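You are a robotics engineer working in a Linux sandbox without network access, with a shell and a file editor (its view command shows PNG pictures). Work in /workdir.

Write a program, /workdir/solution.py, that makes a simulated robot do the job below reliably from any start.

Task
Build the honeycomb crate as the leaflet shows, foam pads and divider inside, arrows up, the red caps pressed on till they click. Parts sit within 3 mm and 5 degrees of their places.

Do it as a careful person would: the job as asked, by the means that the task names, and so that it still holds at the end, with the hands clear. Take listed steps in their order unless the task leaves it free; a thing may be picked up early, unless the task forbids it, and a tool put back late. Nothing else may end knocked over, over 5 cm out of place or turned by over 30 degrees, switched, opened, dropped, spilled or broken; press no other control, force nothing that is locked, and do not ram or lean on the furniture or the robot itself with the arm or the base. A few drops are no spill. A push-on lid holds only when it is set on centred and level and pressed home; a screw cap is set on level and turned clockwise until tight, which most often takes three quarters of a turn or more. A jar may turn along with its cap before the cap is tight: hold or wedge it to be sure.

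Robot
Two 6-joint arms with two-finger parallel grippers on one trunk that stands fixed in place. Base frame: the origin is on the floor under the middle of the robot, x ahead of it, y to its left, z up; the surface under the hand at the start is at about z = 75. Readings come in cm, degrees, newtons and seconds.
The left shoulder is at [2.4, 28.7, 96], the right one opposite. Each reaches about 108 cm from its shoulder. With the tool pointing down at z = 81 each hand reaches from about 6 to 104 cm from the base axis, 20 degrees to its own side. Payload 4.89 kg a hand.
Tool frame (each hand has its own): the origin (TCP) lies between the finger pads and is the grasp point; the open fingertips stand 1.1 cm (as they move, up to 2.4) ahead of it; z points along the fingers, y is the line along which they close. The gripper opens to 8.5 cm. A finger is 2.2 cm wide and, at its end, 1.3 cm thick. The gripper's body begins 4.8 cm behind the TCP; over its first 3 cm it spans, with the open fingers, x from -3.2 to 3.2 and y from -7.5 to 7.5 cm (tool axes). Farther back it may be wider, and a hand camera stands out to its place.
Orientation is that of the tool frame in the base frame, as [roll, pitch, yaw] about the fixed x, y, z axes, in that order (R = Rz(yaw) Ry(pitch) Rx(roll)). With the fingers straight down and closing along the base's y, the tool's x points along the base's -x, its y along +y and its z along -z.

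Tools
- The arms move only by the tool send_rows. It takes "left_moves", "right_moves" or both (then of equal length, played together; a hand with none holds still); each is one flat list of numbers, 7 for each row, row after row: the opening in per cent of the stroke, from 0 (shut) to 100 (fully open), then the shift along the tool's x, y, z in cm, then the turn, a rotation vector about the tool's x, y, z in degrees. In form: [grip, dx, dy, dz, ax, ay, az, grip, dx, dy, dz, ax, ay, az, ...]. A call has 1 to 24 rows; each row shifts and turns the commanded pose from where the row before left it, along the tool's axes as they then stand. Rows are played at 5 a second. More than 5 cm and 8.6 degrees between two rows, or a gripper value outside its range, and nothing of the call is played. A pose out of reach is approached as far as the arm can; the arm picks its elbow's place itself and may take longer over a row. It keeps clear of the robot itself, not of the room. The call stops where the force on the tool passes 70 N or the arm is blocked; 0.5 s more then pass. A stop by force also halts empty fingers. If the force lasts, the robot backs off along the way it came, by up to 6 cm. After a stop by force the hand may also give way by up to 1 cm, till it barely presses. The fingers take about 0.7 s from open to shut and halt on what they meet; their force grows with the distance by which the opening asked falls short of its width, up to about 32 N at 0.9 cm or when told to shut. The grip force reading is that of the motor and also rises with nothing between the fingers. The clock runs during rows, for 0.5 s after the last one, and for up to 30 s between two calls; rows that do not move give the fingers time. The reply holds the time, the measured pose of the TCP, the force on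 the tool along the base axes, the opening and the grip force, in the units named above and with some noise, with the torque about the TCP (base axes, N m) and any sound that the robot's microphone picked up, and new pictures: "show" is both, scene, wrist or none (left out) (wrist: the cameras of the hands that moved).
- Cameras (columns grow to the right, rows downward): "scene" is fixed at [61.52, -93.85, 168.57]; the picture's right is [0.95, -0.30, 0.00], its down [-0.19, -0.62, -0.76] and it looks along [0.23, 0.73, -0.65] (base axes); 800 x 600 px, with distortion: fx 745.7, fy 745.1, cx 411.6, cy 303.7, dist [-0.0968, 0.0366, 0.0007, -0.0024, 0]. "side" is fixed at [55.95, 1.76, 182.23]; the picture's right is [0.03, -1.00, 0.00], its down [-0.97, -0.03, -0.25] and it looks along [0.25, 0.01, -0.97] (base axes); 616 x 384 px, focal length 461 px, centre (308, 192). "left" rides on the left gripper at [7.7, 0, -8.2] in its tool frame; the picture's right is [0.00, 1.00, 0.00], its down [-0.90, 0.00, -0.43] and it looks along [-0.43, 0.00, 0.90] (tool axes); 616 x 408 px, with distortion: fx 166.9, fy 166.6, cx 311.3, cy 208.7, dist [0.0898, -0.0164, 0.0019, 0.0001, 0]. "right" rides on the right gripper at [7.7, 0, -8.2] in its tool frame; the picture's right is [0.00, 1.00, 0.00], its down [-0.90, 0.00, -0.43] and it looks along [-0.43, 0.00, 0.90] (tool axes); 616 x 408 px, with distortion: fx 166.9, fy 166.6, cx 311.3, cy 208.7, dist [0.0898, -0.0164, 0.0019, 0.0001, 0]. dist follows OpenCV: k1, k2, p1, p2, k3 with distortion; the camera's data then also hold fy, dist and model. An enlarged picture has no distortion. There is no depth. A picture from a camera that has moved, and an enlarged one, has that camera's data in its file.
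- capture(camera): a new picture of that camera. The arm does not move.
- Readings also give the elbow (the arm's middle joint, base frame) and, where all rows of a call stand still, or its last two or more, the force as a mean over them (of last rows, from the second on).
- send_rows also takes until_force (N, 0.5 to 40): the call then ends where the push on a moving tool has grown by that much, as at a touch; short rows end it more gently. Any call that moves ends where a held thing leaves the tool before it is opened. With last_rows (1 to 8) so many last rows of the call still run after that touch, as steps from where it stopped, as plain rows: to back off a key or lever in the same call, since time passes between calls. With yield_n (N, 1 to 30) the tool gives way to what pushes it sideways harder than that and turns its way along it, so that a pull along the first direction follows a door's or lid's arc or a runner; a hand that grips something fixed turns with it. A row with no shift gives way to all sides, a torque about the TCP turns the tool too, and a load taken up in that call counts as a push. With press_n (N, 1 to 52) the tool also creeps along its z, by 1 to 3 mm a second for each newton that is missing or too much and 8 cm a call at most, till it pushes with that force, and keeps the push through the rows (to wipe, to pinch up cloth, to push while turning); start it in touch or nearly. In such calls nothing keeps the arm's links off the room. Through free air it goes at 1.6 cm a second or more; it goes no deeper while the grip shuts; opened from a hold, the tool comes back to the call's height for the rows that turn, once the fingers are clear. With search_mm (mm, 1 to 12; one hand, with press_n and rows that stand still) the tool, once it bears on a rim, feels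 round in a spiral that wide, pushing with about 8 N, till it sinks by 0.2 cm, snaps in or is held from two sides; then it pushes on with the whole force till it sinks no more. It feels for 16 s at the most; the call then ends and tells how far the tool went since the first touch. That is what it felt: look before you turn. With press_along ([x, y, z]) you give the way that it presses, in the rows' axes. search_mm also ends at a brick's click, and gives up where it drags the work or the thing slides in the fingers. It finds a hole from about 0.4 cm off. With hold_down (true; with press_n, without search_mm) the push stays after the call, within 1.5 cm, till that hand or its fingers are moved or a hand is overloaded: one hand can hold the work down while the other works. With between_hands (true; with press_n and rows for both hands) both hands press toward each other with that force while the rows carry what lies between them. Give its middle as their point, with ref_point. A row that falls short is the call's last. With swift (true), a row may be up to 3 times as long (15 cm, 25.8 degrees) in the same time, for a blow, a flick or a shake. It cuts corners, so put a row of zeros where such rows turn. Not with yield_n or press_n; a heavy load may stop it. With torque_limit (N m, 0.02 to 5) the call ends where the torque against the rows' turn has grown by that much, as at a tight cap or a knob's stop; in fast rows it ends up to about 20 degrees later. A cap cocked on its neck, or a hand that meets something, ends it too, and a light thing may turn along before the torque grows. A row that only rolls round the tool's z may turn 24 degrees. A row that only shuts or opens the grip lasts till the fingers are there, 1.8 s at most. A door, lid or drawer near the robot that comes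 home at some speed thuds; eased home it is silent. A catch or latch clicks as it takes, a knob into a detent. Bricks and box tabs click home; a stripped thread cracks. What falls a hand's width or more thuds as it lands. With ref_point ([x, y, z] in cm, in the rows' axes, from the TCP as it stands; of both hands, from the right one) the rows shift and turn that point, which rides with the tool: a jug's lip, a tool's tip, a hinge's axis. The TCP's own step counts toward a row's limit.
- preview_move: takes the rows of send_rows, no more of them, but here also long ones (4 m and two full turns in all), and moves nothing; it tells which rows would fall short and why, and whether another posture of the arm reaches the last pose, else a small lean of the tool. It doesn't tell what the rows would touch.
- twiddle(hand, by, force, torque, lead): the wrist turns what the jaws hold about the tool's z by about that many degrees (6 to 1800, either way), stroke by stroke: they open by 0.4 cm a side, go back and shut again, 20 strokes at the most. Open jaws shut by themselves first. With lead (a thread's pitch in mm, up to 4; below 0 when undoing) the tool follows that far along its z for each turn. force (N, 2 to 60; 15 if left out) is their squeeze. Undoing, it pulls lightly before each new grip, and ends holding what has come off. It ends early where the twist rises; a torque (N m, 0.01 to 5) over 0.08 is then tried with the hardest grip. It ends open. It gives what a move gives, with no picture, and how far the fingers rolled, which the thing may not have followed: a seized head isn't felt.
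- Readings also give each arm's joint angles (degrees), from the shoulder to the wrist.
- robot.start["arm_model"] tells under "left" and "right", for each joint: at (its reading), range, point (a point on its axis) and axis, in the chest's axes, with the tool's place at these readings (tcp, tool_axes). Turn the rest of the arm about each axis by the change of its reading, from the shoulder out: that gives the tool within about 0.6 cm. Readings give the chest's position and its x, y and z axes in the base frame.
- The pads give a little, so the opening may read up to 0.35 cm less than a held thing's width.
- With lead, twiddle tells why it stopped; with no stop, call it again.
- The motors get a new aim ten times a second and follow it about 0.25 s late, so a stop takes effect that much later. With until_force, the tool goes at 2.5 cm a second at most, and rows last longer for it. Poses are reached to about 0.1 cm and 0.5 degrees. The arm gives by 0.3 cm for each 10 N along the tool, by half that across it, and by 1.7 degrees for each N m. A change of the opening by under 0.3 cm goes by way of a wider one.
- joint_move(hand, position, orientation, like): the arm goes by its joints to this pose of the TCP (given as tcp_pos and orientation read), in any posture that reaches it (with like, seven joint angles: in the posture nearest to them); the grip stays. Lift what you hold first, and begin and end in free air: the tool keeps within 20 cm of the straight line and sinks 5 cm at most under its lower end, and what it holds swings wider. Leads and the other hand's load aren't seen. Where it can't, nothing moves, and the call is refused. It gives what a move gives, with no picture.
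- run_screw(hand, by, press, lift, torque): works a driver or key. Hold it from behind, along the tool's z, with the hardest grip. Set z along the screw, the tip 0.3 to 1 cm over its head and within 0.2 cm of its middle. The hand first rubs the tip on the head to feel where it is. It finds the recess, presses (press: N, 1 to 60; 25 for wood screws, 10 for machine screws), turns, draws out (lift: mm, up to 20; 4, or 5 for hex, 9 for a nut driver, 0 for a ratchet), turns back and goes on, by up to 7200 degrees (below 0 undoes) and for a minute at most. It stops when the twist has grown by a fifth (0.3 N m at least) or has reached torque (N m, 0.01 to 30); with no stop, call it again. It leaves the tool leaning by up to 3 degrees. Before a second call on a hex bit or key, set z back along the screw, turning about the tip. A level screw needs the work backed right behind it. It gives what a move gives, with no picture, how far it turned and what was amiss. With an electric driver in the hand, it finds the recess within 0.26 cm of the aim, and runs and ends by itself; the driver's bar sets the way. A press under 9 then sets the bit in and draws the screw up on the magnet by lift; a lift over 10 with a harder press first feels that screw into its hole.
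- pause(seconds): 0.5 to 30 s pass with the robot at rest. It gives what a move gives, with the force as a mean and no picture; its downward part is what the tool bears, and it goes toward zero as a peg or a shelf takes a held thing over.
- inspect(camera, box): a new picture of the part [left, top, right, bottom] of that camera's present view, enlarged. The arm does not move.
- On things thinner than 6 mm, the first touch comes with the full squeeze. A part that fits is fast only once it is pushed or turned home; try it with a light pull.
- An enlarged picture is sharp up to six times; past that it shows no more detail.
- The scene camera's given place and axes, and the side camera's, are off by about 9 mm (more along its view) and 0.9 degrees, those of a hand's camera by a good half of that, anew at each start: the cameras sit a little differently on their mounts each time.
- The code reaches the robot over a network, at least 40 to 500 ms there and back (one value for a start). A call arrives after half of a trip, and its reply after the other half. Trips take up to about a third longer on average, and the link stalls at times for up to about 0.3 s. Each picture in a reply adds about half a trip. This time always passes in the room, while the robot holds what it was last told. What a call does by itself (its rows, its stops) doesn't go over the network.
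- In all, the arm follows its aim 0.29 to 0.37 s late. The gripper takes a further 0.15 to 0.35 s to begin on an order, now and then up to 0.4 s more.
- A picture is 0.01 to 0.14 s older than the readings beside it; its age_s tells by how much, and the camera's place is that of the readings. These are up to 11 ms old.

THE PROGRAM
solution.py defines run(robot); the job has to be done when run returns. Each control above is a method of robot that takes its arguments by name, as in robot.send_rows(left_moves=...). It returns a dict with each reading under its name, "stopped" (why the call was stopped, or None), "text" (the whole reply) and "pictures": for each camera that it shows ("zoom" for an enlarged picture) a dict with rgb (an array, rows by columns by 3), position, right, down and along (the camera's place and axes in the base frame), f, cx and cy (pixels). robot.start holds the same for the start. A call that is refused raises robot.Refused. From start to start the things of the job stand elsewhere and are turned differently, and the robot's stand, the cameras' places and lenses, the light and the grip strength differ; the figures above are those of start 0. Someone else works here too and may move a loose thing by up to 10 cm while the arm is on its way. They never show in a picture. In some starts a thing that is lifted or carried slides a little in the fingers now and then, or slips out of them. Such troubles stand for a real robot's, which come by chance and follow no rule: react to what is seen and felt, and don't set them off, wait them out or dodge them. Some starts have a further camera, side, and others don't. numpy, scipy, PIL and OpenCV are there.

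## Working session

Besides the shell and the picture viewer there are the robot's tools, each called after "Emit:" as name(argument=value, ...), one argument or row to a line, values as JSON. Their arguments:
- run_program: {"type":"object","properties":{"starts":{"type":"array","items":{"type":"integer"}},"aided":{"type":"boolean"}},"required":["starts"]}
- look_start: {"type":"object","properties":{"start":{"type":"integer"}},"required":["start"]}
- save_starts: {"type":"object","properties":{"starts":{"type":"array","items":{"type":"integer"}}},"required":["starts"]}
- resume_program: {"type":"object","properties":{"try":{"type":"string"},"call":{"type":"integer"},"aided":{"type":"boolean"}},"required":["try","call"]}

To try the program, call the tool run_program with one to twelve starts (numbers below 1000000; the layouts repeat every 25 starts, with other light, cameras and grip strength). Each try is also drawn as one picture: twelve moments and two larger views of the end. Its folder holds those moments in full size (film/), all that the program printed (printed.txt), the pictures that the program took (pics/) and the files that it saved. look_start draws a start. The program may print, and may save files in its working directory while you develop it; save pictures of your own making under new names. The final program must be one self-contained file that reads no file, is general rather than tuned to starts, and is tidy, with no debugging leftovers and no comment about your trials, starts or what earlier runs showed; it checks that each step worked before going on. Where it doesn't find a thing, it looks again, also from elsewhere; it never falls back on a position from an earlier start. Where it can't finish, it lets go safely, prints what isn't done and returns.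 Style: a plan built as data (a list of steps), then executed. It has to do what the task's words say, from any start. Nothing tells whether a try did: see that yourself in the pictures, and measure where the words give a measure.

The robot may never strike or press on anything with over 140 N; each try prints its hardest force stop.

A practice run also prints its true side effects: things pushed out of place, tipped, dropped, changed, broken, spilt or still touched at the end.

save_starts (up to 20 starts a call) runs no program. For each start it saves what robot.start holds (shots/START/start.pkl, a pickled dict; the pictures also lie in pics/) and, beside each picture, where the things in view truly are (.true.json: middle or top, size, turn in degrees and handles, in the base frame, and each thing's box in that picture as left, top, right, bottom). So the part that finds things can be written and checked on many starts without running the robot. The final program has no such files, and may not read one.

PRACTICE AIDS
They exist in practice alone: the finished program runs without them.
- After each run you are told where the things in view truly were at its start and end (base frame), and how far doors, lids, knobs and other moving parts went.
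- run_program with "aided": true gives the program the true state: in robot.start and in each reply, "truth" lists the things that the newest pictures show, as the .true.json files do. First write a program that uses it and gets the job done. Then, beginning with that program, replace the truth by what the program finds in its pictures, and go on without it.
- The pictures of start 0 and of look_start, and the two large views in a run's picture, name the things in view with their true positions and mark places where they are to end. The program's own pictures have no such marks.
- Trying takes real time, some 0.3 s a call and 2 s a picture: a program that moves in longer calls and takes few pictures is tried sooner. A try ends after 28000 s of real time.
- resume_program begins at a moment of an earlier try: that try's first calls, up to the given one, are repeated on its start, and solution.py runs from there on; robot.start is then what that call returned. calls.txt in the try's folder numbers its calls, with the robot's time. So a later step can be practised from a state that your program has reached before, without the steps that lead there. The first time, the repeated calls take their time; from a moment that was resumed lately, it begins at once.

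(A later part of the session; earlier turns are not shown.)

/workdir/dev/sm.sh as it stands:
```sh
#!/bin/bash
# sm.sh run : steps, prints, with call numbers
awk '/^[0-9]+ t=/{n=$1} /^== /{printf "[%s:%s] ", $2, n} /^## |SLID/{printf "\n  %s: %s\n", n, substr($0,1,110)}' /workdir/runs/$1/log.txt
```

Emit:
run_program(
  starts=[116,117,118,119,120,121,122,123,124,125,126,127],
  aided=true,
)

```text
start 116: the program ran to its end; ended at 1447 s after 649 calls; force stops 0; side effects: none; picture: runs/043_start116/film.png
truly, at the start (base frame, cm): corner post middle [90.5, -16.0, 82.1], turned -90.0 degrees; corner post middle [90.5, -20.0, 82.1], turned 0.0 degrees; corner post middle [89.5, -25.0, 82.1], turned 90.0 degrees; corner post middle [89.5, -31.0, 82.1], turned 180.0 degrees; short wall middle [66.4, -24.5, 80.8], turned -90.0 degrees; short wall middle [69.7, -24.5, 80.8], turned -90.0 degrees; white divider middle [73.0, -24.5, 80.0], turned -90.0 degrees; long wall middle [76.3, -24.5, 80.8], turned -90.0 degrees; long wall middle [79.6, -24.5, 80.8], turned -90.0 degrees; foam pad middle [88.8, 32.0, 76.0], turned -83.0 degrees; foam pad middle [97.0, 31.0, 76.0], turned -90.0 degrees; crate lid middle [72.1, 34.1, 77.2], turned -90.0 degrees; corner cap middle [90.1, 12.0, 75.9], turned 20.0 degrees; corner cap middle [95.9, 5.9, 75.9], turned -19.0 degrees; corner cap middle [91.6, -0.5, 75.9], turned -2.0 degrees; corner cap middle [91.3, -6.3, 75.9], turned -15.0 degrees
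truly, at the end (base frame, cm): corner post middle [81.9, 14.0, 86.6], turned 180.0 degrees; corner post middle [68.6, -5.9, 86.6], turned 2.0 degrees; corner post middle [81.9, -5.8, 86.6], turned 89.0 degrees; corner post middle [68.5, 14.0, 86.6], turned -90.0 degrees; short wall middle [75.3, -6.4, 85.3], turned 0.0 degrees; short wall middle [75.1, 14.6, 85.3], turned 180.0 degrees; white divider middle [75.3, 4.3, 84.5], turned -90.0 degrees; long wall middle [68.0, 4.1, 85.3], turned -90.0 degrees; long wall middle [82.5, 4.1, 85.3], turned -90.0 degrees; foam pad middle [78.9, 4.2, 81.3], turned -90.0 degrees; foam pad middle [71.7, 4.1, 81.3], turned -90.0 degrees; crate lid middle [75.2, 4.0, 92.5], turned -90.0 degrees; corner cap middle [68.0, 14.5, 92.7], turned 22.0 degrees; corner cap middle [68.0, -6.4, 92.7], turned 6.0 degrees; corner cap middle [82.4, 14.6, 92.7], turned -5.0 degrees; corner cap middle [82.5, -6.4, 92.7], turned 25.0 degrees
the cap slipped out of the fingers; trying again
calls 649 pictures 159 cpu 142 clock 1446.5 wall 1372 threads 2

start 117: the program ran to its end; ended at 1491 s after 627 calls; force stops 0; side effects: none; picture: runs/043_start117/film.png
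truly, at the start (base frame, cm): corner post middle [90.5, -16.0, 82.1], turned -90.0 degrees; corner post middle [90.5, -20.0, 82.1], turned 0.0 degrees; corner post middle [89.5, -25.0, 82.1], turned 90.0 degrees; corner post middle [89.5, -31.0, 82.1], turned 180.0 degrees; short wall middle [66.4, -24.5, 80.8], turned -90.0 degrees; short wall middle [69.7, -24.5, 80.8], turned -90.0 degrees; white divider middle [73.0, -24.5, 80.0], turned -90.0 degrees; long wall middle [76.3, -24.5, 80.8], turned -90.0 degrees; long wall middle [79.6, -24.5, 80.8], turned -90.0 degrees; foam pad middle [89.2, 28.9, 76.0], turned -97.0 degrees; foam pad middle [97.8, 31.8, 76.0], turned -100.0 degrees; crate lid middle [73.6, 34.3, 77.2], turned -85.0 degrees; corner cap middle [92.0, 14.1, 75.9], turned -1.0 degrees; corner cap middle [93.8, 7.5, 75.9], turned -25.0 degrees; corner cap middle [93.4, 1.6, 75.9], turned 24.0 degrees; corner cap middle [90.1, -4.8, 75.9], turned -26.0 degrees
truly, at the end (base frame, cm): corner post middle [81.8, 14.0, 86.6], turned -179.0 degrees; corner post middle [68.6, -6.0, 86.6], turned -1.0 degrees; corner post middle [81.9, -5.9, 86.6], turned 90.0 degrees; corner post middle [68.5, 13.9, 86.6], turned -90.0 degrees; short wall middle [75.1, 14.4, 85.3], turned -180.0 degrees; short wall middle [75.3, -6.5, 85.3], turned 1.0 degrees; white divider middle [75.2, 3.9, 84.5], turned -90.0 degrees; long wall middle [68.0, 3.9, 85.3], turned -90.0 degrees; long wall middle [82.3, 4.1, 85.3], turned -90.0 degrees; foam pad middle [78.9, 4.0, 81.3], turned -90.0 degrees; foam pad middle [71.5, 3.9, 81.3], turned -89.0 degrees; crate lid middle [75.2, 4.0, 92.5], turned -90.0 degrees; corner cap middle [67.9, 14.4, 92.7], turned -8.0 degrees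; corner cap middle [82.3, 14.5, 92.7], turned -31.0 degrees; corner cap middle [82.4, -6.5, 92.7], turned -9.0 degrees; corner cap middle [68.1, -6.6, 92.7], turned -25.0 degrees
  #360 right [76.09, -16.19, 105.03] [-0.4  0.4  0.4]  ['heard: thud']
the short wall slipped out of the fingers; trying again
the cap slipped out of the fingers; trying again
  #573 left [82.46, 14.52, 95.99] [-1.7 -0.1 21.7]  ['heard: snap']
calls 627 pictures 169 cpu 211 clock 1491.1 wall 1626 threads 2

start 118: the program ran to its end; ended at 1228 s after 599 calls; force stops 0; side effects: none; picture: runs/043_start118/film.png
truly, at the start (base frame, cm): corner post middle [90.5, -16.0, 82.1], turned -90.0 degrees; corner post middle [90.5, -20.0, 82.1], turned 0.0 degrees; corner post middle [89.5, -25.0, 82.1], turned 90.0 degrees; corner post middle [89.5, -31.0, 82.1], turned 180.0 degrees; short wall middle [66.4, -24.5, 80.8], turned -90.0 degrees; short wall middle [69.7, -24.5, 80.8], turned -90.0 degrees; white divider middle [73.0, -24.5, 80.0], turned -90.0 degrees; long wall middle [76.3, -24.5, 80.8], turned -90.0 degrees; long wall middle [79.6, -24.5, 80.8], turned -90.0 degrees; foam pad middle [87.9, 28.0, 76.0], turned -77.0 degrees; foam pad middle [97.7, 28.9, 76.0], turned -86.0 degrees; crate lid middle [72.8, 34.4, 77.2], turned -91.0 degrees; corner cap middle [89.8, 16.3, 75.9], turned 3.0 degrees; corner cap middle [90.1, 10.1, 75.9], turned 25.0 degrees; corner cap middle [92.3, 0.5, 75.9], turned 0.0 degrees; corner cap middle [89.9, -5.7, 75.9], turned -16.0 degrees
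truly, at the end (base frame, cm): corner post middle [81.7, -5.9, 86.6], turned 90.0 degrees; corner post middle [68.4, -5.9, 86.6], turned 0.0 degrees; corner post middle [81.7, 14.1, 86.6], turned 180.0 degrees; corner post middle [68.4, 14.0, 86.6], turned -90.0 degrees; short wall middle [75.1, -6.4, 85.3], turned -180.0 degrees; short wall middle [75.0, 14.6, 85.3], turned 0.0 degrees; white divider middle [75.1, 4.2, 84.5], turned -90.0 degrees; long wall middle [67.9, 4.1, 85.3], turned -90.0 degrees; long wall middle [82.3, 4.2, 85.3], turned -90.0 degrees; foam pad middle [78.9, 4.0, 81.3], turned -89.0 degrees; foam pad middle [71.4, 4.2, 81.3], turned -90.0 degrees; crate lid middle [75.1, 4.1, 92.5], turned -90.0 degrees; corner cap middle [67.9, 14.6, 92.7], turned -5.0 degrees; corner cap middle [67.9, -6.4, 92.7], turned 77.0 degrees; corner cap middle [82.3, 14.6, 92.7], turned -10.0 degrees; corner cap middle [82.3, -6.4, 92.7], turned -19.0 degrees
the long wall is not where it was; trying again
calls 599 pictures 149 cpu 123 clock 1227.8 wall 1218 threads 2

start 119: the program ran to its end; ended at 2559 s after 918 calls; force stops 0; side effects: none; picture: runs/043_start119/film.png
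truly, at the start (base frame, cm): corner post middle [90.5, -16.0, 82.1], turned -90.0 degrees; corner post middle [90.5, -20.0, 82.1], turned 0.0 degrees; corner post middle [89.5, -25.0, 82.1], turned 90.0 degrees; corner post middle [89.5, -31.0, 82.1], turned 180.0 degrees; short wall middle [66.4, -24.5, 80.8], turned -90.0 degrees; short wall middle [69.7, -24.5, 80.8], turned -90.0 degrees; white divider middle [73.0, -24.5, 80.0], turned -90.0 degrees; long wall middle [76.3, -24.5, 80.8], turned -90.0 degrees; long wall middle [79.6, -24.5, 80.8], turned -90.0 degrees; foam pad middle [89.5, 31.0, 76.0], turned -82.0 degrees; foam pad middle [97.7, 31.9, 76.0], turned -89.0 degrees; crate lid middle [74.3, 35.2, 77.2], turned -92.0 degrees; corner cap middle [92.8, 16.8, 75.9], turned -39.0 degrees; corner cap middle [95.5, 11.1, 75.9], turned -13.0 degrees; corner cap middle [93.3, 5.6, 75.9], turned -3.0 degrees; corner cap middle [98.7, 5.0, 75.9], turned -6.0 degrees
truly, at the end (base frame, cm): corner post middle [81.7, 14.1, 86.6], turned 179.0 degrees; corner post middle [68.4, -5.8, 86.6], turned 2.0 degrees; corner post middle [81.8, -5.9, 86.6], turned 91.0 degrees; corner post middle [68.4, 14.1, 86.6], turned -91.0 degrees; short wall middle [75.0, -9.6, 79.8], turned -90.0 degrees; short wall middle [67.1, -20.7, 77.5], turned -91.0 degrees; white divider middle [75.1, 4.8, 84.5], turned -90.0 degrees; long wall middle [67.8, 4.1, 85.3], turned -90.0 degrees; long wall middle [82.2, 4.1, 85.3], turned -90.0 degrees; foam pad middle [78.7, 4.1, 81.3], turned -91.0 degrees; foam pad middle [71.3, 4.1, 81.3], turned -90.0 degrees; crate lid middle [74.3, 35.2, 77.2], turned -92.0 degrees; corner cap middle [88.3, 32.0, 75.9], turned -53.0 degrees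; corner cap middle [91.2, 38.0, 75.9], turned 6.0 degrees; corner cap middle [92.1, 27.1, 75.9], turned -10.0 degrees; corner cap middle [96.3, 32.1, 75.9], turned -14.0 degrees
  #222 right [87.24, -4.06, 99.12] [-0.9 -0.4 -0.2]  ['heard: thud']
the post slipped out of the fingers; trying again
  #459 right [76.29, -16.39, 105.15] [-0.1  0.1 -0.7]  ['heard: thud']
the short wall slipped out of the fingers; trying again
the short wall slipped out of the fingers; trying again
calls 918 pictures 259 cpu 708 clock 2558.7 wall 3000 threads 2

start 120: the program ran to its end; ended at 2554 s after 832 calls; force stops 0; side effects: none; picture: runs/043_start120/film.png
truly, at the start (base frame, cm): corner post middle [90.5, -16.0, 82.1], turned -90.0 degrees; corner post middle [90.5, -20.0, 82.1], turned 0.0 degrees; corner post middle [89.5, -25.0, 82.1], turned 90.0 degrees; corner post middle [89.5, -31.0, 82.1], turned 180.0 degrees; short wall middle [66.4, -24.5, 80.8], turned -90.0 degrees; short wall middle [69.7, -24.5, 80.8], turned -90.0 degrees; white divider middle [73.0, -24.5, 80.0], turned -90.0 degrees; long wall middle [76.3, -24.5, 80.8], turned -90.0 degrees; long wall middle [79.6, -24.5, 80.8], turned -90.0 degrees; foam pad middle [90.7, 32.6, 76.0], turned -90.0 degrees; foam pad middle [97.8, 33.4, 76.0], turned -93.0 degrees; crate lid middle [74.8, 34.5, 77.2], turned -85.0 degrees; corner cap middle [90.8, 13.3, 75.9], turned 9.0 degrees; corner cap middle [91.3, 6.2, 75.9], turned -26.0 degrees; corner cap middle [95.3, 0.5, 75.9], turned 11.0 degrees; corner cap middle [92.6, -7.9, 75.9], turned 38.0 degrees
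truly, at the end (base frame, cm): corner post middle [81.8, -5.8, 86.6], turned 90.0 degrees; corner post middle [68.5, -5.8, 86.6], turned 0.0 degrees; corner post middle [81.7, 14.1, 86.6], turned -180.0 degrees; corner post middle [68.4, 14.0, 86.6], turned -89.0 degrees; short wall middle [66.4, -24.5, 80.8], turned -90.0 degrees; short wall middle [69.7, -24.5, 80.8], turned -90.0 degrees; white divider middle [75.1, 4.2, 84.5], turned -90.0 degrees; long wall middle [82.3, 4.2, 85.3], turned -90.0 degrees; long wall middle [86.4, -27.2, 76.8], turned -90.0 degrees; foam pad middle [78.8, 4.1, 81.3], turned -89.0 degrees; foam pad middle [71.4, 4.1, 81.3], turned -89.0 degrees; crate lid middle [74.8, 34.5, 77.2], turned -85.0 degrees; corner cap middle [89.2, 38.1, 75.9], turned 28.0 degrees; corner cap middle [89.3, 27.9, 75.9], turned -34.0 degrees; corner cap middle [94.1, 32.0, 75.9], turned 5.0 degrees; corner cap middle [95.2, 43.0, 75.9], turned 137.0 degrees
  #317 right [80.71, -14.3, 106.8] [-0.1  0.1 -0.1]  ['heard: thud']
the long wall slipped out of the fingers; trying again
 2734, in _script
    action(b,*args)
    ~~~~~~^^^^^^^^^
  File "solution.py", line 2686, in go
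    _D.step=k; _D.states.append(_state()); _D.log.write(f'== {k} {title}\n'); return action(*a)
                                                                                     ~~~~~~^^^^
  File "solution.py", line 2525, in fit_part
    self.persist(next_move)
    ~~~~~~~~~~~~^^^^^^^^^^^
  File "solution.py", line 2500, in persist
    self.recover()
    ~~~~~~~~~~~~^^
  File "solution.py", line 2334, in recover
    self.relocate(thing)
    ~~~~~~~~~~~~~^^^^^^^
  File "solution.py", line 1666, in relocate
    views = self.look(point, 16, 4)
  File "solution.py", line 1395, in look
    return self.survey(hand, point, radius, count)
           ~~~~~~~~~~~^^^^^^^^^^^^^^^^^^^^^^^^^^^^
  File "solution.py", line 1422, in survey
    views.append(self.picture(hand, region))
                 ~~~~~~~~~~~~^^^^^^^^^^^^^^
  File "solution.py", line 1390, in picture
    return hand.picture(points, Boxes.join([arm.boxes for arm in self.hands]))
           ~~~~~~~~~~~~^^^^^^^^^^^^^^^^^^^^^^^^^^^^^^^^^^^^^^^^^^^^^^^^^^^^^^^
  File "solution.py", line 1031, in picture
    reply = self.link.robot.inspect(camera=self.side, box=[int(v) for v in (*low, *high)])
  File "solution.py", line 2614, in call
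    if _tm.time()-_D.w0>globals().get('_WALL',2100): raise RuntimeError('out of time')
                                                     ^^^^^^^^^^^^^^^^^^^^^^^^^^^^^^^^^
RuntimeError: out of time

calls 832 pictures 236 cpu 712 clock 2553.6 wall 3002 threads 2

start 121: the program ran to its end; ended at 1493 s after 615 calls; force stops 0; side effects: none; picture: runs/043_start121/film.png
truly, at the start (base frame, cm): corner post middle [90.5, -16.0, 82.1], turned -90.0 degrees; corner post middle [90.5, -20.0, 82.1], turned 0.0 degrees; corner post middle [89.5, -25.0, 82.1], turned 90.0 degrees; corner post middle [89.5, -31.0, 82.1], turned 180.0 degrees; short wall middle [66.4, -24.5, 80.8], turned -90.0 degrees; short wall middle [69.7, -24.5, 80.8], turned -90.0 degrees; white divider middle [73.0, -24.5, 80.0], turned -90.0 degrees; long wall middle [76.3, -24.5, 80.8], turned -90.0 degrees; long wall middle [79.6, -24.5, 80.8], turned -90.0 degrees; foam pad middle [89.7, 35.8, 76.0], turned -94.0 degrees; foam pad middle [98.2, 33.2, 76.0], turned -89.0 degrees; crate lid middle [75.1, 38.1, 77.2], turned -87.0 degrees; corner cap middle [92.7, 19.4, 75.9], turned -9.0 degrees; corner cap middle [92.4, 8.9, 75.9], turned 23.0 degrees; corner cap middle [92.7, 2.6, 75.9], turned -21.0 degrees; corner cap middle [91.3, -7.9, 75.9], turned 25.0 degrees
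truly, at the end (base frame, cm): corner post middle [81.7, 14.0, 86.6], turned 179.0 degrees; corner post middle [68.4, -5.9, 86.6], turned 1.0 degrees; corner post middle [81.8, -5.9, 86.6], turned 89.0 degrees; corner post middle [68.5, 14.1, 86.6], turned -90.0 degrees; short wall middle [75.1, -6.4, 85.3], turned 0.0 degrees; short wall middle [75.1, 14.6, 85.3], turned 0.0 degrees; white divider middle [75.1, 4.2, 84.5], turned -90.0 degrees; long wall middle [67.9, 4.1, 85.3], turned -90.0 degrees; long wall middle [82.3, 4.1, 85.3], turned -90.0 degrees; foam pad middle [78.8, 4.0, 81.3], turned -90.0 degrees; foam pad middle [71.3, 4.2, 81.3], turned -90.0 degrees; crate lid middle [75.1, 4.0, 92.5], turned -90.0 degrees; corner cap middle [82.3, -6.4, 92.7], turned -15.0 degrees; corner cap middle [67.9, 14.6, 92.7], turned 5.0 degrees; corner cap middle [67.9, -6.4, 92.7], turned 33.0 degrees; corner cap middle [82.3, 14.6, 92.7], turned 40.0 degrees
the cap is not where it was; trying again
  #517 left [90.82, 27.43, 92.84] [-0.6 -0.5  0.2]  ['heard: thud']
the cap slipped out of the fingers; trying again
calls 615 pictures 164 cpu 168 clock 1493.3 wall 1483 threads 2

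start 122: the program ran to its end; ended at 2287 s after 815 calls; force stops 0; side effects: none; picture: runs/043_start122/film.png
truly, at the start (base frame, cm): corner post middle [90.5, -16.0, 82.1], turned -90.0 degrees; corner post middle [90.5, -20.0, 82.1], turned 0.0 degrees; corner post middle [89.5, -25.0, 82.1], turned 90.0 degrees; corner post middle [89.5, -31.0, 82.1], turned 180.0 degrees; short wall middle [66.4, -24.5, 80.8], turned -90.0 degrees; short wall middle [69.7, -24.5, 80.8], turned -90.0 degrees; white divider middle [73.0, -24.5, 80.0], turned -90.0 degrees; long wall middle [76.3, -24.5, 80.8], turned -90.0 degrees; long wall middle [79.6, -24.5, 80.8], turned -90.0 degrees; foam pad middle [89.5, 33.9, 76.0], turned -87.0 degrees; foam pad middle [97.0, 31.0, 76.0], turned -90.0 degrees; crate lid middle [73.8, 36.0, 77.2], turned -90.0 degrees; corner cap middle [91.0, 13.8, 75.9], turned 10.0 degrees; corner cap middle [93.6, 7.8, 75.9], turned 1.0 degrees; corner cap middle [95.7, 1.7, 75.9], turned -20.0 degrees; corner cap middle [94.2, -4.1, 75.9], turned -9.0 degrees
truly, at the end (base frame, cm): corner post middle [82.0, -5.8, 86.6], turned 86.0 degrees; corner post middle [68.6, -5.9, 86.6], turned 0.0 degrees; corner post middle [81.9, 14.1, 86.6], turned 180.0 degrees; corner post middle [68.6, 14.1, 86.6], turned -89.0 degrees; short wall middle [75.2, 14.7, 85.3], turned -180.0 degrees; short wall middle [77.4, -10.9, 78.9], turned -4.0 degrees; white divider middle [75.3, 4.1, 84.5], turned -90.0 degrees; long wall middle [68.1, 4.0, 85.3], turned -90.0 degrees; long wall middle [82.6, 4.2, 85.3], turned -90.0 degrees; foam pad middle [79.0, 4.1, 81.3], turned -90.0 degrees; foam pad middle [71.7, 4.1,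 81.3], turned -90.0 degrees; crate lid middle [73.8, 36.0, 77.2], turned -90.0 degrees; corner cap middle [88.2, 34.0, 75.9], turned -2.0 degrees; corner cap middle [88.1, 27.1, 75.9], turned -7.0 degrees; corner cap middle [91.1, 40.9, 75.9], turned 34.0 degrees; corner cap middle [95.1, 29.0, 75.9], turned -2.0 degrees
  #386 right [75.88, -16.49, 104.2] [ 0.5 -1.1 -0.2]  ['heard: thud']
the short wall slipped out of the fingers; trying again
  #428 right [75.37, -10.54, 105.47] [-0.2  0.2 -0.6]  ['heard: thud']
the short wall slipped out of the fingers; trying again
e 2426, in dislodge
    if self.drag(thing, spots, way + 0.3 * unit(way), costs):
       ~~~~~~~~~^^^^^^^^^^^^^^^^^^^^^^^^^^^^^^^^^^^^^^^^^^^^
  File "solution.py", line 2212, in drag
    self.back_off(hand, thing, -UP)
    ~~~~~~~~~~~~~^^^^^^^^^^^^^^^^^^
  File "solution.py", line 2162, in back_off
    hand.feel(raised(hovering(hand.pose, thing), 1), force=10)
    ~~~~~~~~~^^^^^^^^^^^^^^^^^^^^^^^^^^^^^^^^^^^^^^^^^^^^^^^^^
  File "solution.py", line 998, in feel
    return self.move(*waypoints, step=0.5, until_force=force)
           ~~~~~~~~~^^^^^^^^^^^^^^^^^^^^^^^^^^^^^^^^^^^^^^^^^
  File "solution.py", line 993, in move
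    return any(self.play(poses[first:first + ROWS], **guards)
               for first in range(0, len(poses), ROWS))
  File "solution.py", line 993, in <genexpr>
    return any(self.play(poses[first:first + ROWS], **guards)
               ~~~~~~~~~^^^^^^^^^^^^^^^^^^^^^^^^^^^^^^^^^^^^^
  File "solution.py", line 977, in play
    stopped = self.link.play(self.side, rows, **guards)
  File "solution.py", line 2728, in _play
    return _play0(self,side,rows,**guards)
  File "solution.py", line 873, in play
    self.readings = self.robot.send_rows(**moves, **guards)
                    ~~~~~~~~~~~~~~~~~~~~^^^^^^^^^^^^^^^^^^^
  File "solution.py", line 2614, in call
    if _tm.time()-_D.w0>globals().get('_WALL',2100): raise RuntimeError('out of time')
                                                     ^^^^^^^^^^^^^^^^^^^^^^^^^^^^^^^^^
RuntimeError: out of time

calls 815 pictures 226 cpu 744 clock 2287.4 wall 3000 threads 2

start 123: the program ran to its end; ended at 2551 s after 896 calls; force stops 0; side effects: none; picture: runs/043_start123/film.png
truly, at the start (base frame, cm): corner post middle [90.5, -16.0, 82.1], turned -90.0 degrees; corner post middle [90.5, -20.0, 82.1], turned 0.0 degrees; corner post middle [89.5, -25.0, 82.1], turned 90.0 degrees; corner post middle [89.5, -31.0, 82.1], turned 180.0 degrees; short wall middle [66.4, -24.5, 80.8], turned -90.0 degrees; short wall middle [69.7, -24.5, 80.8], turned -90.0 degrees; white divider middle [73.0, -24.5, 80.0], turned -90.0 degrees; long wall middle [76.3, -24.5, 80.8], turned -90.0 degrees; long wall middle [79.6, -24.5, 80.8], turned -90.0 degrees; foam pad middle [86.8, 30.4, 76.0], turned -87.0 degrees; foam pad middle [95.9, 32.0, 76.0], turned -79.0 degrees; crate lid middle [73.2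, 34.3, 77.2], turned -90.0 degrees; corner cap middle [89.8, 16.2, 75.9], turned -13.0 degrees; corner cap middle [91.3, 9.3, 75.9], turned 8.0 degrees; corner cap middle [91.6, 3.3, 75.9], turned -19.0 degrees; corner cap middle [97.0, -4.0, 75.9], turned -33.0 degrees
truly, at the end (base frame, cm): corner post middle [68.4, -5.9, 86.6], turned 0.0 degrees; corner post middle [81.7, -5.9, 86.6], turned 90.0 degrees; corner post middle [81.7, 13.9, 86.6], turned -179.0 degrees; corner post middle [68.4, 13.9, 86.6], turned -90.0 degrees; short wall middle [75.1, -6.5, 85.3], turned -180.0 degrees; short wall middle [75.1, 14.5, 85.3], turned 180.0 degrees; white divider middle [75.1, 4.1, 84.5], turned -90.0 degrees; long wall middle [67.9, 4.0, 85.3], turned -90.0 degrees; long wall middle [82.3, 4.0, 85.3], turned -90.0 degrees; foam pad middle [78.8, 3.9, 81.3], turned -90.0 degrees; foam pad middle [71.5, 4.0, 81.3], turned -90.0 degrees; crate lid middle [75.1, 4.0, 92.5], turned -90.0 degrees; corner cap middle [67.9, 14.5, 92.7], turned -8.0 degrees; corner cap middle [94.6, 56.5, 76.4], turned 172.0 degrees; corner cap middle [67.9, -6.5, 92.7], turned 35.0 degrees; corner cap middle [82.3, 14.5, 92.7], turned -34.0 degrees
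the post slipped out of the fingers; trying again
the long wall is not where it was; trying again
the short wall slipped out of the fingers; trying again
the short wall slipped out of the fingers; trying again
the cap slipped out of the fingers; trying again
Stopped: no hand can get at the cap
calls 896 pictures 256 cpu 519 clock 2550.4 wall 2689 threads 2

start 124: the program ran to its end; ended at 2796 s after 937 calls; force stops 0; side effects: none; picture: runs/043_start124/film.png
truly, at the start (base frame, cm): corner post middle [90.5, -16.0, 82.1], turned -90.0 degrees; corner post middle [90.5, -20.0, 82.1], turned 0.0 degrees; corner post middle [89.5, -25.0, 82.1], turned 90.0 degrees; corner post middle [89.5, -31.0, 82.1], turned 180.0 degrees; short wall middle [66.4, -24.5, 80.8], turned -90.0 degrees; short wall middle [69.7, -24.5, 80.8], turned -90.0 degrees; white divider middle [73.0, -24.5, 80.0], turned -90.0 degrees; long wall middle [76.3, -24.5, 80.8], turned -90.0 degrees; long wall middle [79.6, -24.5, 80.8], turned -90.0 degrees; foam pad middle [89.0, 31.0, 76.0], turned -90.0 degrees; foam pad middle [97.0, 36.3, 76.0], turned -80.0 degrees; crate lid middle [75.5, 36.1, 77.2], turned -92.0 degrees; corner cap middle [91.0, 17.6, 75.9], turned -4.0 degrees; corner cap middle [96.4, 0.5, 75.9], turned 0.0 degrees; corner cap middle [91.4, 12.1, 75.9], turned -23.0 degrees; corner cap middle [91.2, -0.1, 75.9], turned 22.0 degrees
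truly, at the end (base frame, cm): corner post middle [81.7, 14.1, 86.6], turned 177.0 degrees; corner post middle [68.4, -5.8, 86.6], turned 1.0 degrees; corner post middle [81.8, -5.8, 86.6], turned 89.0 degrees; corner post middle [68.5, 14.0, 86.6], turned -89.0 degrees; short wall middle [75.1, -6.3, 85.3], turned -180.0 degrees; short wall middle [75.1, 14.7, 85.3], turned -180.0 degrees; white divider middle [75.1, 4.3, 84.5], turned -90.0 degrees; long wall middle [67.9, 4.1, 85.3], turned -90.0 degrees; long wall middle [82.3, 4.1, 85.3], turned -90.0 degrees; foam pad middle [78.9, 4.1, 81.3], turned -90.0 degrees; foam pad middle [71.5, 4.2, 81.3], turned -90.0 degrees; crate lid middle [75.1, 4.1, 92.5], turned -89.0 degrees; corner cap middle [67.9, 14.6, 92.7], turned -26.0 degrees; corner cap middle [95.1, 34.0, 75.9], turned -5.0 degrees; corner cap middle [92.4, 35.2, 76.4], turned 75.0 degrees; corner cap middle [96.2, 41.9, 75.9], turned 86.0 degrees
the short wall slipped out of the fingers; trying again
  #476 right [75.55, -20.59, 105.35] [-0.5 -0.7  0.1]  ['heard: thud']
the short wall slipped out of the fingers; trying again
  #926 left [81.89, 14.91, 98.33] [ 0.7  0.3 -0.2]  ['heard: thud']
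the cap slipped out of the fingers; trying again
calls 937 pictures 265 cpu 676 clock 2795.1 wall 3010 threads 2

start 125: the program ran to its end; ended at 1514 s after 710 calls; force stops 0; side effects: none; picture: runs/043_start125/film.png
truly, at the start (base frame, cm): corner post middle [90.5, -16.0, 82.1], turned -90.0 degrees; corner post middle [90.5, -20.0, 82.1], turned 0.0 degrees; corner post middle [89.5, -25.0, 82.1], turned 90.0 degrees; corner post middle [89.5, -31.0, 82.1], turned 180.0 degrees; short wall middle [66.4, -24.5, 80.8], turned -90.0 degrees; short wall middle [69.7, -24.5, 80.8], turned -90.0 degrees; white divider middle [73.0, -24.5, 80.0], turned -90.0 degrees; long wall middle [76.3, -24.5, 80.8], turned -90.0 degrees; long wall middle [79.6, -24.5, 80.8], turned -90.0 degrees; foam pad middle [89.0, 31.0, 76.0], turned -90.0 degrees; foam pad middle [97.9, 31.8, 76.0], turned -91.0 degrees; crate lid middle [75.2, 37.7, 77.2], turned -89.0 degrees; corner cap middle [91.2, 17.8, 75.9], turned -25.0 degrees; corner cap middle [91.8, 8.1, 75.9], turned -12.0 degrees; corner cap middle [91.0, 1.1, 75.9], turned 27.0 degrees; corner cap middle [93.0, -4.8, 75.9], turned 6.0 degrees
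truly, at the end (base frame, cm): corner post middle [81.7, 14.0, 86.6], turned 178.0 degrees; corner post middle [68.5, -5.9, 86.6], turned 0.0 degrees; corner post middle [81.7, -5.9, 86.6], turned 90.0 degrees; corner post middle [68.5, 14.0, 86.6], turned -90.0 degrees; short wall middle [75.1, -6.5, 85.3], turned 0.0 degrees; short wall middle [75.1, 14.6, 85.3], turned 0.0 degrees; white divider middle [75.1, 4.1, 84.5], turned -90.0 degrees; long wall middle [67.9, 4.0, 85.3], turned -90.0 degrees; long wall middle [82.3, 4.0, 85.3], turned -90.0 degrees; foam pad middle [78.8, 4.1, 81.3], turned -90.0 degrees; foam pad middle [71.3, 4.1, 81.3], turned -90.0 degrees; crate lid middle [75.1, 4.0, 92.5], turned -90.0 degrees; corner cap middle [82.3, 14.5, 92.7], turned -30.0 degrees; corner cap middle [68.0, 14.5, 92.7], turned -27.0 degrees; corner cap middle [67.9, -6.5, 92.7], turned 50.0 degrees; corner cap middle [82.3, -6.5, 92.7], turned 7.0 degrees
the fingers did not get hold of the cap; trying again
the short wall slipped out of the fingers; trying again
the cap slipped out of the fingers; trying again
  #653 left [82.59, 14.55, 96.0] [ 0.2  1.3 21.6]  ['heard: snap']
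calls 710 pictures 179 cpu 225 clock 1513.7 wall 1643 threads 2

start 126: the program ran to its end; ended at 2607 s after 928 calls; force stops 0; side effects: none; picture: runs/043_start126/film.png
truly, at the start (base frame, cm): corner post middle [90.5, -16.0, 82.1], turned -90.0 degrees; corner post middle [90.5, -20.0, 82.1], turned 0.0 degrees; corner post middle [89.5, -25.0, 82.1], turned 90.0 degrees; corner post middle [89.5, -31.0, 82.1], turned 180.0 degrees; short wall middle [66.4, -24.5, 80.8], turned -90.0 degrees; short wall middle [69.7, -24.5, 80.8], turned -90.0 degrees; white divider middle [73.0, -24.5, 80.0], turned -90.0 degrees; long wall middle [76.3, -24.5, 80.8], turned -90.0 degrees; long wall middle [79.6, -24.5, 80.8], turned -90.0 degrees; foam pad middle [86.3, 30.6, 76.0], turned -86.0 degrees; foam pad middle [95.5, 36.4, 76.0], turned -96.0 degrees; crate lid middle [71.5, 33.5, 77.2], turned -92.0 degrees; corner cap middle [89.2, 17.2, 75.9], turned 23.0 degrees; corner cap middle [92.6, 7.7, 75.9], turned -3.0 degrees; corner cap middle [95.2, 0.3, 75.9], turned 7.0 degrees; corner cap middle [91.9, -7.3, 75.9], turned -17.0 degrees
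truly, at the end (base frame, cm): corner post middle [81.9, -5.9, 86.6], turned 90.0 degrees; corner post middle [68.6, -5.9, 86.6], turned 0.0 degrees; corner post middle [81.9, 14.0, 86.6], turned 179.0 degrees; corner post middle [68.6, 14.0, 86.6], turned -90.0 degrees; short wall middle [75.3, 14.6, 85.3], turned 180.0 degrees; short wall middle [81.2, -20.0, 77.4], turned -90.0 degrees; white divider middle [75.3, 4.1, 84.5], turned -90.0 degrees; long wall middle [68.1, 4.0, 85.3], turned -90.0 degrees; long wall middle [82.4, 4.0, 85.3], turned -90.0 degrees; foam pad middle [78.9, 4.1, 81.3], turned -91.0 degrees; foam pad middle [71.7, 4.1, 81.3], turned -90.0 degrees; crate lid middle [71.5, 33.5, 77.2], turned -92.0 degrees; corner cap middle [86.1, 34.1, 75.9], turned 10.0 degrees; corner cap middle [85.2, 27.0, 75.9], turned -9.0 degrees; corner cap middle [89.1, 39.9, 75.9], turned 61.0 degrees; corner cap middle [92.1, 28.2, 75.9], turned -10.0 degrees
the short wall slipped out of the fingers; trying again
the short wall slipped out of the fingers; trying again
the fingers did not get hold of the short wall; trying again
ate
    fit = fit and fit.likely and self.scrutinise(fit)
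                                 ~~~~~~~~~~~~~~~^^^^^
  File "solution.py", line 1540, in scrutinise
    views = self.look(apply(fit.pose, shape.middle), shape.radius + 3, 3)
  File "solution.py", line 1395, in look
    return self.survey(hand, point, radius, count)
           ~~~~~~~~~~~^^^^^^^^^^^^^^^^^^^^^^^^^^^^
  File "solution.py", line 1419, in survey
    self.travel(hand, poses[best])
    ~~~~~~~~~~~^^^^^^^^^^^^^^^^^^^
  File "solution.py", line 1366, in travel
    if hand.move(*waypoints):
       ~~~~~~~~~^^^^^^^^^^^^
  File "solution.py", line 993, in move
    return any(self.play(poses[first:first + ROWS], **guards)
               for first in range(0, len(poses), ROWS))
  File "solution.py", line 993, in <genexpr>
    return any(self.play(poses[first:first + ROWS], **guards)
               ~~~~~~~~~^^^^^^^^^^^^^^^^^^^^^^^^^^^^^^^^^^^^^
  File "solution.py", line 977, in play
    stopped = self.link.play(self.side, rows, **guards)
  File "solution.py", line 2728, in _play
    return _play0(self,side,rows,**guards)
  File "solution.py", line 873, in play
    self.readings = self.robot.send_rows(**moves, **guards)
                    ~~~~~~~~~~~~~~~~~~~~^^^^^^^^^^^^^^^^^^^
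  File "solution.py", line 2614, in call
    if _tm.time()-_D.w0>globals().get('_WALL',2100): raise RuntimeError('out of time')
                                                     ^^^^^^^^^^^^^^^^^^^^^^^^^^^^^^^^^
RuntimeError: out of time

calls 928 pictures 261 cpu 684 clock 2607.2 wall 3001 threads 2

start 127: the program ran to its end; ended at 1907 s after 815 calls; force stops 0; side effects: none; picture: runs/043_start127/film.png
truly, at the start (base frame, cm): corner post middle [90.5, -16.0, 82.1], turned -90.0 degrees; corner post middle [90.5, -20.0, 82.1], turned 0.0 degrees; corner post middle [89.5, -25.0, 82.1], turned 90.0 degrees; corner post middle [89.5, -31.0, 82.1], turned 180.0 degrees; short wall middle [66.4, -24.5, 80.8], turned -90.0 degrees; short wall middle [69.7, -24.5, 80.8], turned -90.0 degrees; white divider middle [73.0, -24.5, 80.0], turned -90.0 degrees; long wall middle [76.3, -24.5, 80.8], turned -90.0 degrees; long wall middle [79.6, -24.5, 80.8], turned -90.0 degrees; foam pad middle [88.8, 35.3, 76.0], turned -92.0 degrees; foam pad middle [97.1, 30.4, 76.0], turned -87.0 degrees; crate lid middle [74.6, 37.6, 77.2], turned -87.0 degrees; corner cap middle [96.3, 13.4, 75.9], turned -24.0 degrees; corner cap middle [96.1, 2.3, 75.9], turned -12.0 degrees; corner cap middle [89.5, 3.1, 75.9], turned -7.0 degrees; corner cap middle [91.1, -8.4, 75.9], turned 17.0 degrees
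truly, at the end (base frame, cm): corner post middle [81.8, 13.9, 86.6], turned -180.0 degrees; corner post middle [68.5, -6.0, 86.6], turned -1.0 degrees; corner post middle [81.8, -6.0, 86.6], turned 90.0 degrees; corner post middle [68.4, 13.9, 86.6], turned -90.0 degrees; short wall middle [75.1, -6.6, 85.3], turned -180.0 degrees; short wall middle [75.1, 14.4, 85.3], turned 0.0 degrees; white divider middle [75.2, 3.7, 84.5], turned -90.0 degrees; long wall middle [67.9, 4.0, 85.3], turned -90.0 degrees; long wall middle [82.3, 3.9, 85.3], turned -90.0 degrees; foam pad middle [78.8, 3.9, 81.3], turned -90.0 degrees; foam pad middle [71.4, 3.9, 81.3], turned -90.0 degrees; crate lid middle [75.1, 3.9, 92.5], turned -90.0 degrees; corner cap middle [67.9, 14.4, 92.7], turned -3.0 degrees; corner cap middle [68.0, -6.6, 92.7], turned 33.0 degrees; corner cap middle [82.3, 14.5, 92.7], turned -19.0 degrees; corner cap middle [82.4, -6.5, 92.7], turned 101.0 degrees
the short wall slipped out of the fingers; trying again
  #710 left [81.1, 3.94, 100.44] [-0.1 -0.3 -0.2]  ['heard: thud']
the cap slipped out of the fingers; trying again
  #766 left [95.29, 14.97, 94.54] [ 0.  -0.3  1. ]  ['heard: thud']
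calls 815 pictures 208 cpu 318 clock 1906.4 wall 2119 threads 2
```

```bash
cd /workdir; for n in 119 120 122 123 124 126; do echo "--- $n"; dev/sm.sh 043_start$n | grep -v '^ *[0-9]*: ## *\(File\|[0-9]\)' | cut -c1-200 | head -30; echo; done
```

```text
--- 119
[0:] [1:32] [2:59] [3:83] [4:108] [5:191] [6:212] 
  222: ##   #222 right [87.24, -4.06, 99.12] [-0.9 -0.4 -0.2]  ['heard: thud']

  224: ## DROP post row 22

  224: ## the post slipped out of the fingers; trying again
[7:300] [8:322] [9:345] [10:365] [11:374] [12:404] [13:438] [14:446] 
  459: ##   #459 right [76.29, -16.39, 105.15] [-0.1  0.1 -0.7]  ['heard: thud']

  461: ## DROP short wall row 10

  461: ## the short wall slipped out of the fingers; trying again

  500: ## DROP short wall row 21

  500: ## the short wall slipped out of the fingers; trying again

  822: ##   #822 left [66.19, -18.17, 87.88] [-0.5  0.5 -0.8]  ['can: row 4 (row 4: the arm would meet the other arm;

  822: ## the short wall is caught; trying again

  823: ##   #823 left [66.18, -18.17, 87.86] [ 0.2 -1.  -0.4]  ['can: row 1 (row 1: the arm would meet the other arm;

  824: ##   #824 left [66.18, -18.17, 87.87] [ 0.2  0.1 -0.9]  ['can: row 1 (row 1: the arm would meet the other arm;

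  899: ##   #899 left [66.27, -23.91, 88.26] [ 0.2 -0.3 -0.2]  ['can: row 5 (row 5: the arm would meet the other arm;

  900: ##   #900 left [65.64, -23.82, 88.24] [ 0.5 -0.9 -0.5]  ['can: row 2 (row 2: the arm would meet the other arm;

  900: ## there is no free way for the left hand; trying again

--- 120
[0:] [1:32] [2:66] [3:89] [4:112] [5:191] [6:213] [7:233] [8:255] [9:277] [10:296] [11:305] 
  317: ##   #317 right [80.71, -14.3, 106.8] [-0.1  0.1 -0.1]  ['heard: thud']

  319: ## DROP long wall row 7

  319: ## the long wall slipped out of the fingers; trying again
[12:372] 

  832: ## calls 832 pictures 236 cpu 712 clock 2553.6 wall 3002 threads 2

--- 122
[0:] [1:32] [2:66] [3:92] [4:113] [5:191] [6:213] [7:233] [8:254] [9:276] [10:296] [11:305] [12:334] [13:366] [14:375] 
  386: ##   #386 right [75.88, -16.49, 104.2] [ 0.5 -1.1 -0.2]  ['heard: thud']

  388: ## DROP short wall row 24

  388: ## the short wall slipped out of the fingers; trying again

  428: ##   #428 right [75.37, -10.54, 105.47] [-0.2  0.2 -0.6]  ['heard: thud']

  430: ## DROP short wall row 13

  430: ## the short wall slipped out of the fingers; trying again
[15:740] 
  815: ## e 2426, in dislodge

  815: ## calls 815 pictures 226 cpu 744 clock 2287.4 wall 3000 threads 2

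--- 123
[0:] [1:32] [2:61] [3:79] [4:103] [5:175] [6:203] [7:222] 
  235: ## DROP post row 15

  235: ## the post slipped out of the fingers; trying again
[8:280] [9:320] [10:368] [11:378] [12:403] 
  408: ## the long wall is not where it was; trying again
[13:458] [14:466] 
  479: ## DROP short wall row 2

  479: ## the short wall slipped out of the fingers; trying again
[15:533] 
  546: ## DROP short wall row 7

  546: ## the short wall slipped out of the fingers; trying again
[16:663] [17:671] [18:691] 
  706: ## DROP cap row 2

  706: ## the cap slipped out of the fingers; trying again
[19:746] 
  758: ##   #758 left [82.21, 14.48, 99.6] [0.7 0.5 0.1] stopped in row 14 (left hand): the held thing left the tool;

  758: ## the cap slipped out of the fingers; trying again
[20:836] 
  848: ## DROP cap row 19

  848: ## the cap slipped out of the fingers; trying again
[21:886] 
  886: ## no hand can get at the cap; trying again

  886: ## no hand can get at the cap; trying again

--- 124
[0:] [1:32] [2:59] [3:78] [4:98] [5:172] [6:193] [7:217] [8:238] [9:259] [10:281] [11:289] [12:316] [13:345] [14:354] 
  367: ## DROP short wall row 24

  367: ## the short wall slipped out of the fingers; trying again

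  439:    hold short wall True 2.47 14.8 SLID
[15:464] 
  476: ##   #476 right [75.55, -20.59, 105.35] [-0.5 -0.7  0.1]  ['heard: thud']

  478: ## DROP short wall row 13

  478: ## the short wall slipped out of the fingers; trying again
[16:868] [17:877] [18:894] [19:916] 
  926: ##   #926 left [81.89, 14.91, 98.33] [ 0.7  0.3 -0.2]  ['heard: thud']

  928: ## DROP cap row 12

  928: ## the cap slipped out of the fingers; trying again

  936: ## ate

  936: ## calls 937 pictures 265 cpu 676 clock 2795.1 wall 3010 threads 2

--- 126
[0:] [1:32] [2:59] [3:77] [4:95] [5:173] [6:196] [7:215] [8:235] [9:256] [10:275] [11:283] [12:313] [13:350] [14:360] 
  372: ## DROP short wall row 4

  372: ## the short wall slipped out of the fingers; trying again

  411: ## DROP short wall row 3

  411: ## the short wall slipped out of the fingers; trying again

  542: ## the fingers did not get hold of the short wall; trying again

  580:    hold short wall True 1.25 5.6 SLID

  599:    hold short wall True 1.55 10.0 SLID
[15:620] 
  927: ## ate

  927: ## calls 928 pictures 261 cpu 684 clock 2607.2 wall 3001 threads 2
```

```bash
cd /workdir; python3 - <<'E'
import glob,cv2,numpy as np
ims=[]
for n in (119,120,122,123,124,126):
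    im=cv2.imread(sorted(glob.glob(f'runs/043_start{n}/film/*.png'))[-1]); cv2.putText(im,str(n),(100,120),0,1,(0,255,255),2); ims.append(im[80:530,100:700])
cv2.imwrite('/tmp/m2.png',np.vstack([np.hstack(ims[:3]),np.hstack(ims[3:])]))
E
```

```text
(no output)
```

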